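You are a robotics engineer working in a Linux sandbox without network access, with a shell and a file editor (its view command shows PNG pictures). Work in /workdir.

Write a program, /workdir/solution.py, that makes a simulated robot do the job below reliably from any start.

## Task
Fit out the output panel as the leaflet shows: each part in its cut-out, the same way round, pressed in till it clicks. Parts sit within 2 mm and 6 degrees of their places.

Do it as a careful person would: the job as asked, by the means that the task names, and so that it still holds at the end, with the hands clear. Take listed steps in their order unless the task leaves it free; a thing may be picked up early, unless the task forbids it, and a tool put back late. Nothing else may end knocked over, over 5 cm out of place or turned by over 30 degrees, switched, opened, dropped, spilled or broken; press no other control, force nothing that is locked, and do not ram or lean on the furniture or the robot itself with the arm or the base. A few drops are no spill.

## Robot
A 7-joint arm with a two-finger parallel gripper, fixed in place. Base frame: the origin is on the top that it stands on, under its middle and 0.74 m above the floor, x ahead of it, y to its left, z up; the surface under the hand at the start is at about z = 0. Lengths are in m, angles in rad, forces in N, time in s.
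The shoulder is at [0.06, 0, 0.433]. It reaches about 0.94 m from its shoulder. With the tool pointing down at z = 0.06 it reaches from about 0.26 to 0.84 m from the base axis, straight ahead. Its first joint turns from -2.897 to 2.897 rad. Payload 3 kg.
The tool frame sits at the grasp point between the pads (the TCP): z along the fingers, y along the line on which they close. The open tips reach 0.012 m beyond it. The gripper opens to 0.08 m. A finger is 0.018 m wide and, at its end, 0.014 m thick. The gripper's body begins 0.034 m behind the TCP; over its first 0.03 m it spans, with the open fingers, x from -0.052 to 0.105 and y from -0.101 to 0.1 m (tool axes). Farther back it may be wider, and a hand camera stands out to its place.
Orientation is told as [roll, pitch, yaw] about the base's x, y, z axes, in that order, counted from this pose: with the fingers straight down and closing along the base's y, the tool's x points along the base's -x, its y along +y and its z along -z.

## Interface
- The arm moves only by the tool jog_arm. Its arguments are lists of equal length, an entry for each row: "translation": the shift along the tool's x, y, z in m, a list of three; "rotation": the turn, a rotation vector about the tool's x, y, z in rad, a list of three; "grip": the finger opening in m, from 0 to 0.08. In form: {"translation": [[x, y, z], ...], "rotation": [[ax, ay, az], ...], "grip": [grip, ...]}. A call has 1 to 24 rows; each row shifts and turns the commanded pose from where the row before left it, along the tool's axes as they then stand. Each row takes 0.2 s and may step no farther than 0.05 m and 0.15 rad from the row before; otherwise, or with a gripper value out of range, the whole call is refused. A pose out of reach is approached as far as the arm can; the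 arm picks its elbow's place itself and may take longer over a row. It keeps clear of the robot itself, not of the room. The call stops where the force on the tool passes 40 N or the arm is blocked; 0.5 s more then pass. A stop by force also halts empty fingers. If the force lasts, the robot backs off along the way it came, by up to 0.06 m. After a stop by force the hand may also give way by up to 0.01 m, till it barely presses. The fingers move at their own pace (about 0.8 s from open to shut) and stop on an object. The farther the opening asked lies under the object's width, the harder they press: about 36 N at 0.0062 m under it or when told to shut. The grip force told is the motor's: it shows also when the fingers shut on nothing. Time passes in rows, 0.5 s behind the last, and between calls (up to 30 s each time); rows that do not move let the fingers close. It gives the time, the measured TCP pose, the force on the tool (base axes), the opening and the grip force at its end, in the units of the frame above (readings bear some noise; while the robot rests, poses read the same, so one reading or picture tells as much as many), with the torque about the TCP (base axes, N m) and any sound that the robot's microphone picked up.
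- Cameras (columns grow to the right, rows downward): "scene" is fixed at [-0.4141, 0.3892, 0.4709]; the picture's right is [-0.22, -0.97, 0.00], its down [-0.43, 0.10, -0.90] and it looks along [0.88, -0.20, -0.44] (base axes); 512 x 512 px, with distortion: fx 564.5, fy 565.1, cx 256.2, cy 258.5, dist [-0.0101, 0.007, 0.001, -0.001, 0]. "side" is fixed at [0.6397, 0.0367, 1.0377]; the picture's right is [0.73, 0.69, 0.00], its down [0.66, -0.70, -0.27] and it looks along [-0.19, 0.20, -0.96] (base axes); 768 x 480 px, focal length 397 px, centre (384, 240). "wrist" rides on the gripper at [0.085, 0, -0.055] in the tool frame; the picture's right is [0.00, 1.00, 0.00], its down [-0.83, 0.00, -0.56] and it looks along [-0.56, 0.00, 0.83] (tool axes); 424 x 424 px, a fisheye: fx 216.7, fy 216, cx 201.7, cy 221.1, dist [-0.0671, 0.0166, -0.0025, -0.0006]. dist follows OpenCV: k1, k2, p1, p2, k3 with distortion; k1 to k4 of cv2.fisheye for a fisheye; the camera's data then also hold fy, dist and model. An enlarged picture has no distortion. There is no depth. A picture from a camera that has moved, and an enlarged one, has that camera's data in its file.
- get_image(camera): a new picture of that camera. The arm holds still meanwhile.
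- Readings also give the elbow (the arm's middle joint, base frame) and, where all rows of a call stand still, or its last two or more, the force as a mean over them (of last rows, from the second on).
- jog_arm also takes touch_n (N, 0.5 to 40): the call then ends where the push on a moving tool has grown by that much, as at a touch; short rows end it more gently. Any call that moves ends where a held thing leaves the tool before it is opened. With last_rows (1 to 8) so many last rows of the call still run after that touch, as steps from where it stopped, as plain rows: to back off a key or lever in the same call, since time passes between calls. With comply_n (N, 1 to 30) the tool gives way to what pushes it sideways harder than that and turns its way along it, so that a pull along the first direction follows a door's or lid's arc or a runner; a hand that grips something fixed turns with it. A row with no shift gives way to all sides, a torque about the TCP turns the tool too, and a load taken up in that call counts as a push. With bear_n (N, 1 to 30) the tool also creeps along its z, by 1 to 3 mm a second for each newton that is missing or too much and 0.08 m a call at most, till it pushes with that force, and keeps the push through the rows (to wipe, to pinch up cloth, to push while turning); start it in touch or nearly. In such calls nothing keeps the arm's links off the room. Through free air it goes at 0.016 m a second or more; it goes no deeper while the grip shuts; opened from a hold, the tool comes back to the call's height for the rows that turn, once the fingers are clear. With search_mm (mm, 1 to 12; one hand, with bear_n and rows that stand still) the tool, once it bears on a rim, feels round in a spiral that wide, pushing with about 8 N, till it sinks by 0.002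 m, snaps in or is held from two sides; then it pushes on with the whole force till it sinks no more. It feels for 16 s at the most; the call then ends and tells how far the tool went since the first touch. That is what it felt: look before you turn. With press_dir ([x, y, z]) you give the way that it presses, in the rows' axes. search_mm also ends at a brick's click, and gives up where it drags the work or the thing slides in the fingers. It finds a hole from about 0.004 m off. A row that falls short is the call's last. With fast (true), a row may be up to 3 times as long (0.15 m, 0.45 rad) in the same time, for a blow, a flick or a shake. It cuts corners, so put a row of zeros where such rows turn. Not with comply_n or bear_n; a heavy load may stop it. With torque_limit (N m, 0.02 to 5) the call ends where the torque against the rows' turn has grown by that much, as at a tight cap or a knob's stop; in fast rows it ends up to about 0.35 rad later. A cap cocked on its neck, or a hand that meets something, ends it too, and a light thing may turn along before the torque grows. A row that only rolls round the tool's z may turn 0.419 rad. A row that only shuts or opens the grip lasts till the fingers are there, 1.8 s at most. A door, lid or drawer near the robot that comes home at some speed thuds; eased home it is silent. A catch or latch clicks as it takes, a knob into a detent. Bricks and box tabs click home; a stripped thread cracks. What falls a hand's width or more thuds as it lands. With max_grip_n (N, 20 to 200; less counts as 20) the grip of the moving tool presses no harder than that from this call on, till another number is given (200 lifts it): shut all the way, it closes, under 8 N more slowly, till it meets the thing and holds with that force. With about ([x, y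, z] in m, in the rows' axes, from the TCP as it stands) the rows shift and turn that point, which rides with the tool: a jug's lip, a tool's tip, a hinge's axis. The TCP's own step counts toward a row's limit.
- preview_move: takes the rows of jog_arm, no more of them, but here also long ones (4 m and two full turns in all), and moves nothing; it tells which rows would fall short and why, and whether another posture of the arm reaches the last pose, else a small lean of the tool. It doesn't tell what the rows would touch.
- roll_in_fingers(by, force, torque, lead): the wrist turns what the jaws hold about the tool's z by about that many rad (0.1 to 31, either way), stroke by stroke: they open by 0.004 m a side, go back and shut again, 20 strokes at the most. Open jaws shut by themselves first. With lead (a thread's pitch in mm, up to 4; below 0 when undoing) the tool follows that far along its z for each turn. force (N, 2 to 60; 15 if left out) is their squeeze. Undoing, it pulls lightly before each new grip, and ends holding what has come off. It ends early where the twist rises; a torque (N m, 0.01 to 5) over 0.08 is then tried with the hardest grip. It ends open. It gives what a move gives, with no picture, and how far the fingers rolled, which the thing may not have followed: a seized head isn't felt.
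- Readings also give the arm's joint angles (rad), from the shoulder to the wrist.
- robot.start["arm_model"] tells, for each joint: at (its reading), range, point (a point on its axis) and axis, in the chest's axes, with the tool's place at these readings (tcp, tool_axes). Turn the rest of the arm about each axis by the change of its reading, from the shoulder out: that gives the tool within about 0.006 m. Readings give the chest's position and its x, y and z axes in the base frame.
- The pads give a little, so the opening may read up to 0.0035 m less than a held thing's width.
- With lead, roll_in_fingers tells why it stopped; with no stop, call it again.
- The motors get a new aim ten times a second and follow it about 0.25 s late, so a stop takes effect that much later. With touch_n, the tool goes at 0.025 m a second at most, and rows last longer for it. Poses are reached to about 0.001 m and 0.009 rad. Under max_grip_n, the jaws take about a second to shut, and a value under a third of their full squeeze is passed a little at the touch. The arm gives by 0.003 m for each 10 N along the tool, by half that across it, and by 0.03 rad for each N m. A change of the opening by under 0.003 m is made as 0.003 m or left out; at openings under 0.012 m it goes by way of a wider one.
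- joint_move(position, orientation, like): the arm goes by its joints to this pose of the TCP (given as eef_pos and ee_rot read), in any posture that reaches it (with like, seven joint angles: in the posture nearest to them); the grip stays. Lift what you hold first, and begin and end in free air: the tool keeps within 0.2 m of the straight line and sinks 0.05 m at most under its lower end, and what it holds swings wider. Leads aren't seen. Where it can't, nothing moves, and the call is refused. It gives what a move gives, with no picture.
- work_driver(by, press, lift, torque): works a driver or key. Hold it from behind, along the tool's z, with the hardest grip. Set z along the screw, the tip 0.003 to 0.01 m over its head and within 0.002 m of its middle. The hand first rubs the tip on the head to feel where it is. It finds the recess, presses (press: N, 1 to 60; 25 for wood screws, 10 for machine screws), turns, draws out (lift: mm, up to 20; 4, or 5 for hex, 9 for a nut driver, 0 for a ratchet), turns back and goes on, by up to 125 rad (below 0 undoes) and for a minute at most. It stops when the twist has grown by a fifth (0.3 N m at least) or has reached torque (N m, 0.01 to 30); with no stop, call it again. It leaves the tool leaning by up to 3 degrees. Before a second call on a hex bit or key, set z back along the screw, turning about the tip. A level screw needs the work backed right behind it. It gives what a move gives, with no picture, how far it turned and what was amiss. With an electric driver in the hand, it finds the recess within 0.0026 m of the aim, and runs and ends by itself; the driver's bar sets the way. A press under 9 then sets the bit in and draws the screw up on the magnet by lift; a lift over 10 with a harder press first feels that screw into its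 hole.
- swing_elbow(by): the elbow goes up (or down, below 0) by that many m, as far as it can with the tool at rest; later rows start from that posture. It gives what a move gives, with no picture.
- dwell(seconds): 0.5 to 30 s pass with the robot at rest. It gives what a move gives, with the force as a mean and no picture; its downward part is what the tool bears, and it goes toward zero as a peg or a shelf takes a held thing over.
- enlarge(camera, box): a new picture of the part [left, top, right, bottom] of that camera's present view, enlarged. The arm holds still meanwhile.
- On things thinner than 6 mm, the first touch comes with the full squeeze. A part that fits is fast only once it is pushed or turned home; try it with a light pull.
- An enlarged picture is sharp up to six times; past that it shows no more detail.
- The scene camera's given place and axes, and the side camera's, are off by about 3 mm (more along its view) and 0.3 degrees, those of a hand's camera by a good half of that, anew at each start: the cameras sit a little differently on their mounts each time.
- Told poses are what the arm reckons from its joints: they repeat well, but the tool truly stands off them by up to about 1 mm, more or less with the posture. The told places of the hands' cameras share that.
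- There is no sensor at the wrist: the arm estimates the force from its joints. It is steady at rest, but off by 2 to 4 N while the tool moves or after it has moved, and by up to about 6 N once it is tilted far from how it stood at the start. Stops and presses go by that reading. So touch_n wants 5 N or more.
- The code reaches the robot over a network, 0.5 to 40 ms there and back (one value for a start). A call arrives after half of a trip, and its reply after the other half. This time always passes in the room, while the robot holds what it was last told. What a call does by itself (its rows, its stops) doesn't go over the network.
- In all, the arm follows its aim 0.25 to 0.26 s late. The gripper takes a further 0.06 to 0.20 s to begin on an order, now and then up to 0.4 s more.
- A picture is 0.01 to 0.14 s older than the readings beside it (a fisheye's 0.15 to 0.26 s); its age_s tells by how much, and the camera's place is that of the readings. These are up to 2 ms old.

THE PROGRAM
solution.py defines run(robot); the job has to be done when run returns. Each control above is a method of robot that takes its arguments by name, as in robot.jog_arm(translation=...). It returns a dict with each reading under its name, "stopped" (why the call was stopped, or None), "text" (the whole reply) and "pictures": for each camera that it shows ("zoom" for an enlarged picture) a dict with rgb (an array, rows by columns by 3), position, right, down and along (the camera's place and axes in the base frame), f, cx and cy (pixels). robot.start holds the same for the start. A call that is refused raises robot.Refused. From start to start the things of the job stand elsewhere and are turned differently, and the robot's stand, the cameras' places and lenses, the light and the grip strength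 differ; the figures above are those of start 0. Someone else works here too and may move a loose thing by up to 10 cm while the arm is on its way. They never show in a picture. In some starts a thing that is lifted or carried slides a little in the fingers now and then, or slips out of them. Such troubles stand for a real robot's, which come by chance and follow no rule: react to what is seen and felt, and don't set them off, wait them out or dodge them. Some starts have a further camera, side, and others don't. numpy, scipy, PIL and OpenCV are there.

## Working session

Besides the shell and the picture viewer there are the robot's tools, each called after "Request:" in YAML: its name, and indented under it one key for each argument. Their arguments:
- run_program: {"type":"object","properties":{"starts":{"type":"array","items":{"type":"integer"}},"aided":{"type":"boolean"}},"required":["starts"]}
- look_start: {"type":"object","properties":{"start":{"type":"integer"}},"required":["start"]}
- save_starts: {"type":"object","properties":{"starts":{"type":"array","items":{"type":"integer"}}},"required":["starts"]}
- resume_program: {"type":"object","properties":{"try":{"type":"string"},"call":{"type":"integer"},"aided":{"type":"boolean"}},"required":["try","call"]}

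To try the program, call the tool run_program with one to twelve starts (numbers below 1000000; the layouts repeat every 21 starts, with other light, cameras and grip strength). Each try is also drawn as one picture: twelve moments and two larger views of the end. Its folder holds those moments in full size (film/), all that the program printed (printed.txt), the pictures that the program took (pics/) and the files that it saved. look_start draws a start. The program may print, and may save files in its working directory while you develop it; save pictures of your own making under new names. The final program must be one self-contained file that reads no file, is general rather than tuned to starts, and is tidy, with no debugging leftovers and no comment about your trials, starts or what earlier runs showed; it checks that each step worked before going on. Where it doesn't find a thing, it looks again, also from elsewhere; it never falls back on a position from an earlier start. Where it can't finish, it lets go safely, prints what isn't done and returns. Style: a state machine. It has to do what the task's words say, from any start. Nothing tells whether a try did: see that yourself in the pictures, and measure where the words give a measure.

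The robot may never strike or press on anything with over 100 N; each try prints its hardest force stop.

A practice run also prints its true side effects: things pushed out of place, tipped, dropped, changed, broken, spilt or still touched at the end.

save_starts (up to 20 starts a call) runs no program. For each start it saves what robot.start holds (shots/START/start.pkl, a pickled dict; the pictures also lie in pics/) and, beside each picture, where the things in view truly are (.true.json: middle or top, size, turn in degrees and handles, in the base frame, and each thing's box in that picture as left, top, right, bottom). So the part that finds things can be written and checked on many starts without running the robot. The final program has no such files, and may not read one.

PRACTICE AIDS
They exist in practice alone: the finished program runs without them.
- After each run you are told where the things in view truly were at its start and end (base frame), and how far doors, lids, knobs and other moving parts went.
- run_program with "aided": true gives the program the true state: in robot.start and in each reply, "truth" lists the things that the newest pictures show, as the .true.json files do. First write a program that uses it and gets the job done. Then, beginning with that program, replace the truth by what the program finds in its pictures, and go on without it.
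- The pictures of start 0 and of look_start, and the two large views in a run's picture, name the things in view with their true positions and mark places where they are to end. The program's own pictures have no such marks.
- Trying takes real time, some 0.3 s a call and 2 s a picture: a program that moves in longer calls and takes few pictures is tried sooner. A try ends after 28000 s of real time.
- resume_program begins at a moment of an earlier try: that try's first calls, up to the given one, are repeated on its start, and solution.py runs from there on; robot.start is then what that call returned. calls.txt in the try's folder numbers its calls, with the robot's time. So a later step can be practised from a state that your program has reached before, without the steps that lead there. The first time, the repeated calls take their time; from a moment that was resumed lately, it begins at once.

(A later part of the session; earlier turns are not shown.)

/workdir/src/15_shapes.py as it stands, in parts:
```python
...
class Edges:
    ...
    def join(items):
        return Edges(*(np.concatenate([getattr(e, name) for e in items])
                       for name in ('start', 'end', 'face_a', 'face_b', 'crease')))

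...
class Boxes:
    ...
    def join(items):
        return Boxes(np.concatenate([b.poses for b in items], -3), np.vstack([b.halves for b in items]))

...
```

View /workdir/v/end058.png

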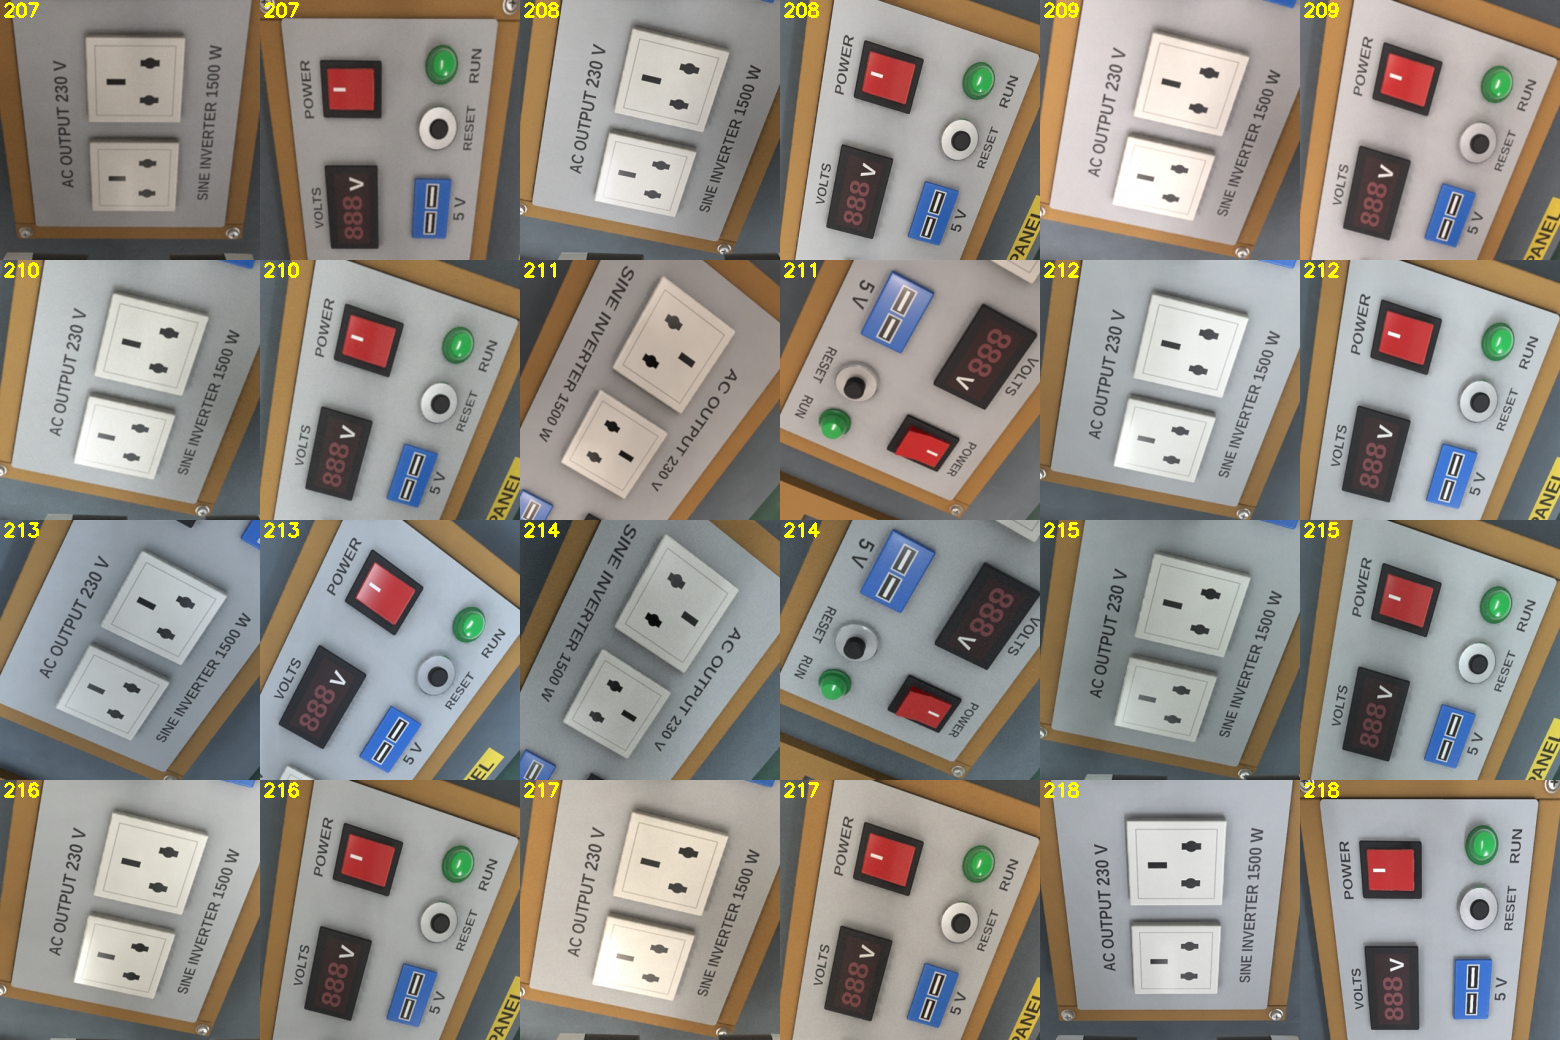

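```bash
cd /workdir && python - <<'E'
import itertools
code={'jog_arm':'j','dwell':'.','get_image':'G','joint_move':'M','enlarge':'e'}
for s in range(207,219):
    C=[l.split() for l in open(f'runs/058_start{s}/calls.txt')]
    t=''.join(code.get(c[3],'?') for c in C)
    import re
    wide=[m.start()+1 for m in re.finditer('eeee',t)]
    print(s,len(t),'region views at calls',wide)
C=[l.split() for l in open('runs/058_start208/calls.txt')]
t=''.join(code.get(c[3],'?') for c in C)
for i in range(0,len(t),100): print(i+1,t[i:i+100])
E
cat dev/live.py | head -120
```

```text
207 771 region views at calls [30, 36, 42, 48, 54, 60]
208 754 region views at calls [30, 36, 42, 48, 54, 60]
209 740 region views at calls [30, 36, 42, 70, 76, 82, 424, 430, 436]
210 696 region views at calls [30, 36, 42, 48, 54, 60]
211 676 region views at calls [30, 36, 42, 48, 54, 60]
212 742 region views at calls [30, 37, 43, 50, 56, 62]
213 960 region views at calls [30, 36, 42, 48, 54, 60, 90, 96, 103, 255, 261, 267, 330, 336, 342, 372, 378, 384]
214 759 region views at calls [30, 36, 42, 49, 55, 61]
215 699 region views at calls [30, 36, 42, 48, 54, 60]
216 736 region views at calls [30, 36, 42, 48, 54, 60, 364, 370, 376]
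217 800 region views at calls [30, 36, 42, 48, 54, 60, 106, 112, 118]
218 743 region views at calls [30, 36, 42, 57, 63, 69]
1 j.GM.eeM.eeM.eeM.eeM.eeM.eeM.eeeeM.eeeeM.eeeeM.eeeeM.eeeeM.eeeeM.eM.eM.ejM.ejj.ejj.eM.eej.eejjjjjjjj
101 jjjjjjjjjjjjjjjj.eM.eMM.eM.ejMM.ejj.ejj.eM.ejjjjM.eM.eM.ejM.ejj.ejj.eM.eej.eejjjjjjjjjjjjjjjjjjjjjjj
201 jjjjjjjj.eM.eM.eM.ejM.ejj.ejj.eM.ejjjjM.eM.eM.ejM.ejj.ejj.eMM.eM.ejjjjM.eM.eM.ejM.ejj.ejj.eM.eej.eej
301 jjjjjjjjjjjjjjjjjjjjjjjjjjjj.eM.eM.eM.ejMMM.ejj.ejj.eMM.ejjjjM.eM.eM.ejM.ejj.ejj.eM.eej.eejjjjjjjjjj
401 jjjjjjjjjjjjjjjjjjjjjjjjjj.eM.eM.eM.ejM.ejj.ejj.eM.eej.eejjjjjjjjjjjjjjjjjjjjjjjjjjjjjjjjjjjjjjj.eM.
501 eM.eM.ejM.ejj.ejj.eM.ejjjjM.eM.eM.ejM.ejj.ejj.eMM.ejjjjM.eM.eM.ejM.ejj.ejj.eM.eej.eejjjjjjjjjjjjjjjj
601 jjjjjjjjjjjjjjjjjjjjj.eM.eM.eM.ejM.ejj.ejj.eM.ejjjjM.eM.eM.ejM.ejj.ejj.eM.ejjjjM.eM.eM.ejM.ejj.ejj.e
701 M.eej.eejjjjjjjjjjjjjjjjjjjjjjjjjjjjjjjjjjjj.eM.eeM.ee
"""Runs the job from src with logging."""
import lib, pickle, traceback, copy
from lib import *
from rec import Rec
def raw(x):
    if isinstance(x,View): d=dict(x.__dict__); d['_tones']={}; d.pop('hand',None); return ('view',d)
    if isinstance(x,Part): return ('part',x.kind.name,x.pose.copy())
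    if isinstance(x,Bench): return dict(pallet=x.pallet,leaflet=x.leaflet,white=x.white,loose=[raw(p) for p in x.loose],fitted=[(SLOTS.index(s),p.pose) for s,p in x.fitted.items()])
    if isinstance(x,dict): return {k:raw(v) for k,v in x.items()}
    if isinstance(x,(list,tuple)): return [raw(v) for v in x]
    return x
def go(robot,keep=('find_in_hand','still_there','sits_right','panel'),stop_after=None,prep=None):
    R=Rec(robot); job=lib.Job(R); out=open('rec.pkl','wb'); cur=['']; trail=[]
    def dump(tag,**kw):
        if tag in keep: pickle.dump(dict(tag=tag,n=R.n,state=cur[0],bench=raw(job.bench),**raw(kw)),out); out.flush()
    def pp(p):
        c=carry(invert(job.bench.pallet),p.centre)/MM; return f'{p.kind.name.split()[-1]}({c[0]:.1f},{c[1]:.1f},{c[2]:.1f} t{p.tilt/DEG:.0f}{"" if p.facing_known else "?"})'
    def delta(a,b,frame): # b relative to a in frame axes: mm, deg
        return np.r_[(b[:3,3]-a[:3,3])@frame/MM, turn_vector(b[:3,:3]@a[:3,:3].T)@frame/DEG].round(2)
    fe=lib.fit_edges
    def fit_edges(views,shape,pose,reaches,screens=(),free=(1,)*6,axes=np.eye(3)):
        p,s=fe(views,shape,pose,reaches,screens,free,axes)
        if cur[0] not in('search','inspect'):
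            M=shift(shape.middle) if shape.radius<0.1 else shift([job.slot.x*MM,job.slot.y*MM,.048]) if job.slot and job.bench and shape is PANEL_EDGES else np.eye(4)
            R.log(f'     fit {"panel" if shape.radius>.1 else "part"} n={len(views)} free={"".join(str(int(f)) for f in free)} d={delta(pose@M,p@M,views[-1].tool[:3,:3])} sup={s:.2f}')
            if shape is PANEL_EDGES: dump('panel',views=views,pose=pose,got=p)
        return p,s
    lib.fit_edges=fit_edges
    it=lib.interpret
    def interpret(views,bench,middle,reach,rng):
        dump('interpret',views=views,middle=middle,reach=reach); t=time.time()
        f,left=it(views,bench,middle,reach,rng); R.log('     found',len(views),'views',[pp(p) for p in f],'left',[(carry(invert(bench.pallet),x)/MM).round() for x in left],f'{time.time()-t:.1f}s'); return f,left
    lib.interpret=interpret
    fh=lib.find_in_hand
    def find_in_hand(view,part,likely,bench):
        c=cur[0]; cur[0]='search'; p,s=fh(view,part,likely,bench); cur[0]=c; dump('find_in_hand',view=view,kind=part.kind.name,expected=part.pose,got=p,likely=likely)
        d=delta(part.pose@shift(part.kind.shape.middle),p@shift(part.kind.shape.middle),view.tool[:3,:3]); R.log(f'     fit phand {d} sup={s:.2f}')
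        if max(abs(d[:3]))>2 or max(abs(d[3:]))>6: trail.append(f'slid({d[0]:.0f},{d[2]:.0f},{length(d[3:]):.0f}|{s:.1f})')
        return p,s
    lib.find_in_hand=find_in_hand
    st=job.still_there
    def still_there(views):
        before=job.part.pose; dump('still_there',views=views,part=job.part)
        area,shown=skin_of(job.part.kind,400).agreement(before,[Evidence(views[-1],job.bench,[job.part])])
        r=st(views); R.log(f'     still_there {r} {area:.0f}/{shown:.0f}'); return r
    job.still_there=still_there
    sr=job.sits_right
    def sits_right(slot,views):
        r=sr(slot,views); dump('sits_right',views=views,slot=SLOTS.index(slot)); R.log('     sits_right',slot.kind.name,r); return r
    job.sits_right=sits_right
    ln=job.arm.line
    def line(goal,*a,**k):
        r=ln(goal,*a,**k); R.log(f'        line ok={r} err={delta(goal,job.arm.pose,np.eye(3))}'); return r
    job.arm.line=line
    pd=lib.plan_drag
    def plan_drag(part,bench):
        r=pd(part,bench); trail.append('DRAG' if not (r and r.pinched) else 'PINCH')
        if r: R.log('     drag pinched',r.pinched,'tilt',round(angle_between(r.station.tool[:3,2],-Z)/DEG),'part in tool',(carry(invert(r.station.tool),part.centre)/MM).round(1),'axis',(part.pose[:3,2]@r.station.tool[:3,:3]).round(2),'pull',(r.pull/MM).round(),'lane',unit((r.station.mouth-r.station.tool)[:3,3]).round(1))
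        return r
    lib.plan_drag=plan_drag
    def wrap(name):
        f=getattr(job,name)
        def g():
            cur[0]=name; R.log(f'== {name} real={time.time()-R.t0:.0f} #{R.n}',pp(job.part) if job.part else '')
            if name=='plan': dump('plan',part=job.part)
            if name=='reach':
                m=job.move; G=m.grasp.poses[0]; T=m.pick.tool; Q=m.placing.station.tool
                txt=('F' if m.placing.slot else 'T')+f'{job.part.tilt/DEG:.0f}'
                trail.append(job.part.kind.name.split()[-1][:3]+txt)
                R.log(f'     move {txt} w={m.grasp.widths[0]/MM:.0f} open={m.pick.opening/MM:.0f} at={(G[:3,3]/MM).round()} tw={pose_gap(job.part.pose@G,T)[1]/DEG:.0f} tilt {angle_between(T[:3,2],-Z)/DEG:.0f}->{angle_between(Q[:3,2],-Z)/DEG:.0f} lean {angle_between(m.placing.goal[:3,2],Z)/DEG:.0f} to {(carry(invert(job.bench.pallet),m.placing.goal[:3,3])/MM).round()} cost {m.pick.cost:.1f}+{m.placing.station.cost:.1f} lane={unit((m.pick.mouth-T)[:3,3]).round(1)}')
            if name in('withdraw','back_off','let_go'): trail.append(name.upper())
            if stop_after and name=='choose' and len(job.bench.fitted)>=stop_after: return None
            try: return f()
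            except Exception: R.log(traceback.format_exc()); trail.append('EXC'); raise
        g.__name__=name; setattr(job,name,g)
    for name in STATES: wrap(name)
    lo=job.lose
    def lose(p): trail.append('LOSE@'+cur[0]); R.log('     LOSE'); return lo(p)
    job.lose=lose
    if prep: prep(job)
    try: job.run()
    except Exception: R.log(traceback.format_exc()); print(traceback.format_exc()[-600:])
    R.log('TRAIL',' '.join(trail),f'real={time.time()-R.t0:.0f} calls={R.n} fitted={len(job.bench.fitted) if job.bench else 0}')
    print(' '.join(trail),f'real={time.time()-R.t0:.0f}')
import re
_src=open('/workdir/src/80_job.py').read()
STATES=[n for n in re.findall(r'(?<!@property)\n    def (\w+)\(self\):',_src) if n not in('run','report','count_pick','glance','measure_hold','put_down_here')]
```

```bash
cd /workdir && python - <<'E'
import glob,cv2,numpy as np
rows=[]
for s,n in ((209,424),(213,255),(213,330),(213,372),(216,364),(217,106)):
    d=f'runs/058_start{s}'
    C=[l.split() for l in open(d+'/calls.txt')]
    en=[int(c[0]) for c in C if c[3]=='enlarge']; Z=sorted(glob.glob(d+'/pics/*_zoom.png'),key=lambda f:int(f.split('/')[-1].split('_')[0]))
    F=[(k,f) for k,f in zip(en,Z) if k<n][-7:]
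    r=[]
    for k,f in F:
        im=cv2.resize(cv2.imread(f),(190,190),interpolation=cv2.INTER_AREA); cv2.putText(im,f'{s} #{k}',(3,14),0,0.5,(0,255,255),1); r.append(im)
    rows.append(np.hstack(r))
cv2.imwrite('v/slips058.png',np.vstack(rows))
E
```

```text
(no output)
```

View /workdir/v/slips058.png

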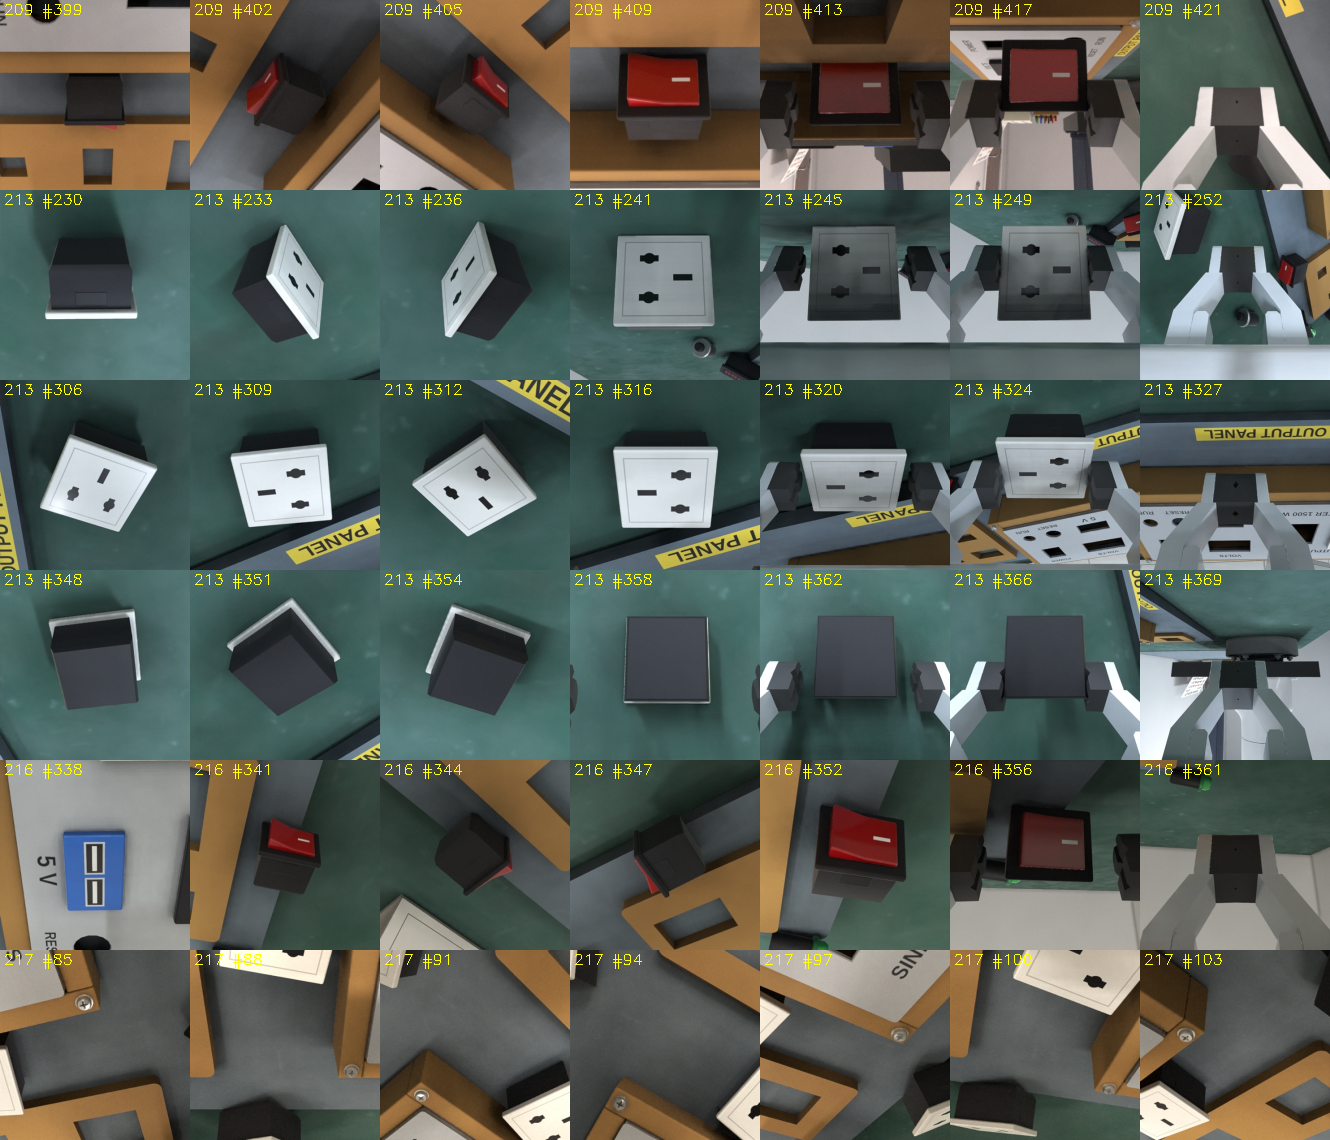

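```bash
cd /workdir && python - <<'E'
import glob,cv2,numpy as np
rows=[]
for s,n in ((213,90),(209,70),(218,57),(217,85)):
    d=f'runs/058_start{s}'
    C=[l.split() for l in open(d+'/calls.txt')]
    en=[int(c[0]) for c in C if c[3]=='enlarge']; Z=sorted(glob.glob(d+'/pics/*_zoom.png'),key=lambda f:int(f.split('/')[-1].split('_')[0]))
    F=[(k,f) for k,f in zip(en,Z) if k<n][-7:]
    r=[]
    for k,f in F:
        im=cv2.resize(cv2.imread(f),(190,190),interpolation=cv2.INTER_AREA); cv2.putText(im,f'{s} #{k}',(3,14),0,0.5,(0,255,255),1); r.append(im)
    rows.append(np.hstack(r))
cv2.imwrite('v/slips058b.png',np.vstack(rows))
E
cmp solution.py runs/058_start218/solution.py && echo "solution.py is the tried file"; grep -n -i -E "open\(|pickle|truth|trial|debug|start [0-9]|import " solution.py | head -30; sed -n 1,20p solution.py
```

```text
solution.py is the tried file
6:from dataclasses import dataclass
7:from functools import cache, cached_property
8:from itertools import chain, islice, product
10:import cv2
11:import numpy as np
12:from scipy.ndimage import gaussian_filter, maximum_filter
13:from scipy.sparse.csgraph import dijkstra
14:from scipy.spatial.transform import Rotation
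"""Fits out the output panel: finds the spilled parts, stands each one up, sets it into its
cut-out in the leaflet's order and presses it home.

Lengths are in m unless a name or a table says mm.  Poses are 4 x 4 matrices.
"""
from dataclasses import dataclass
from functools import cache, cached_property
from itertools import chain, islice, product

import cv2
import numpy as np
from scipy.ndimage import gaussian_filter, maximum_filter
from scipy.sparse.csgraph import dijkstra
from scipy.spatial.transform import Rotation

MM = 1e-3
DEG = np.pi / 180
X, Y, Z = np.eye(3)
```

View /workdir/v/slips058b.png

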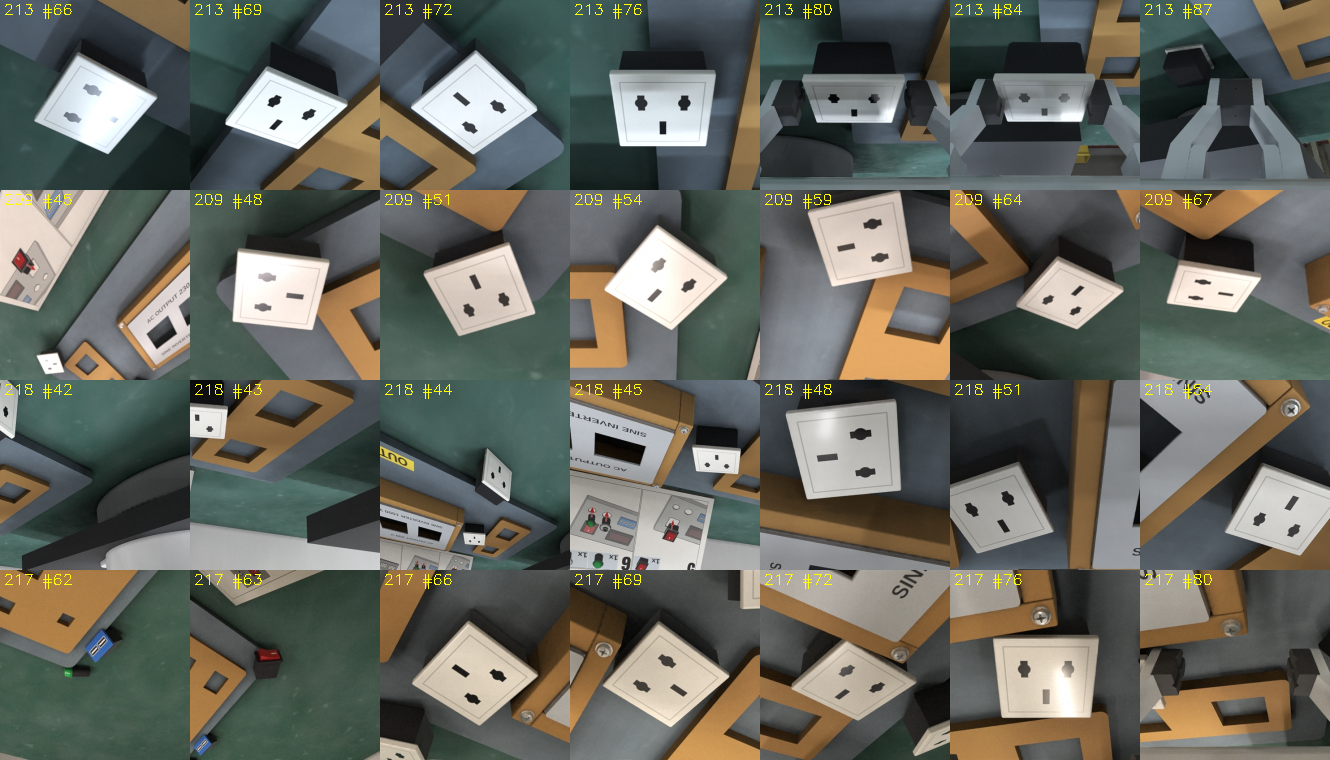

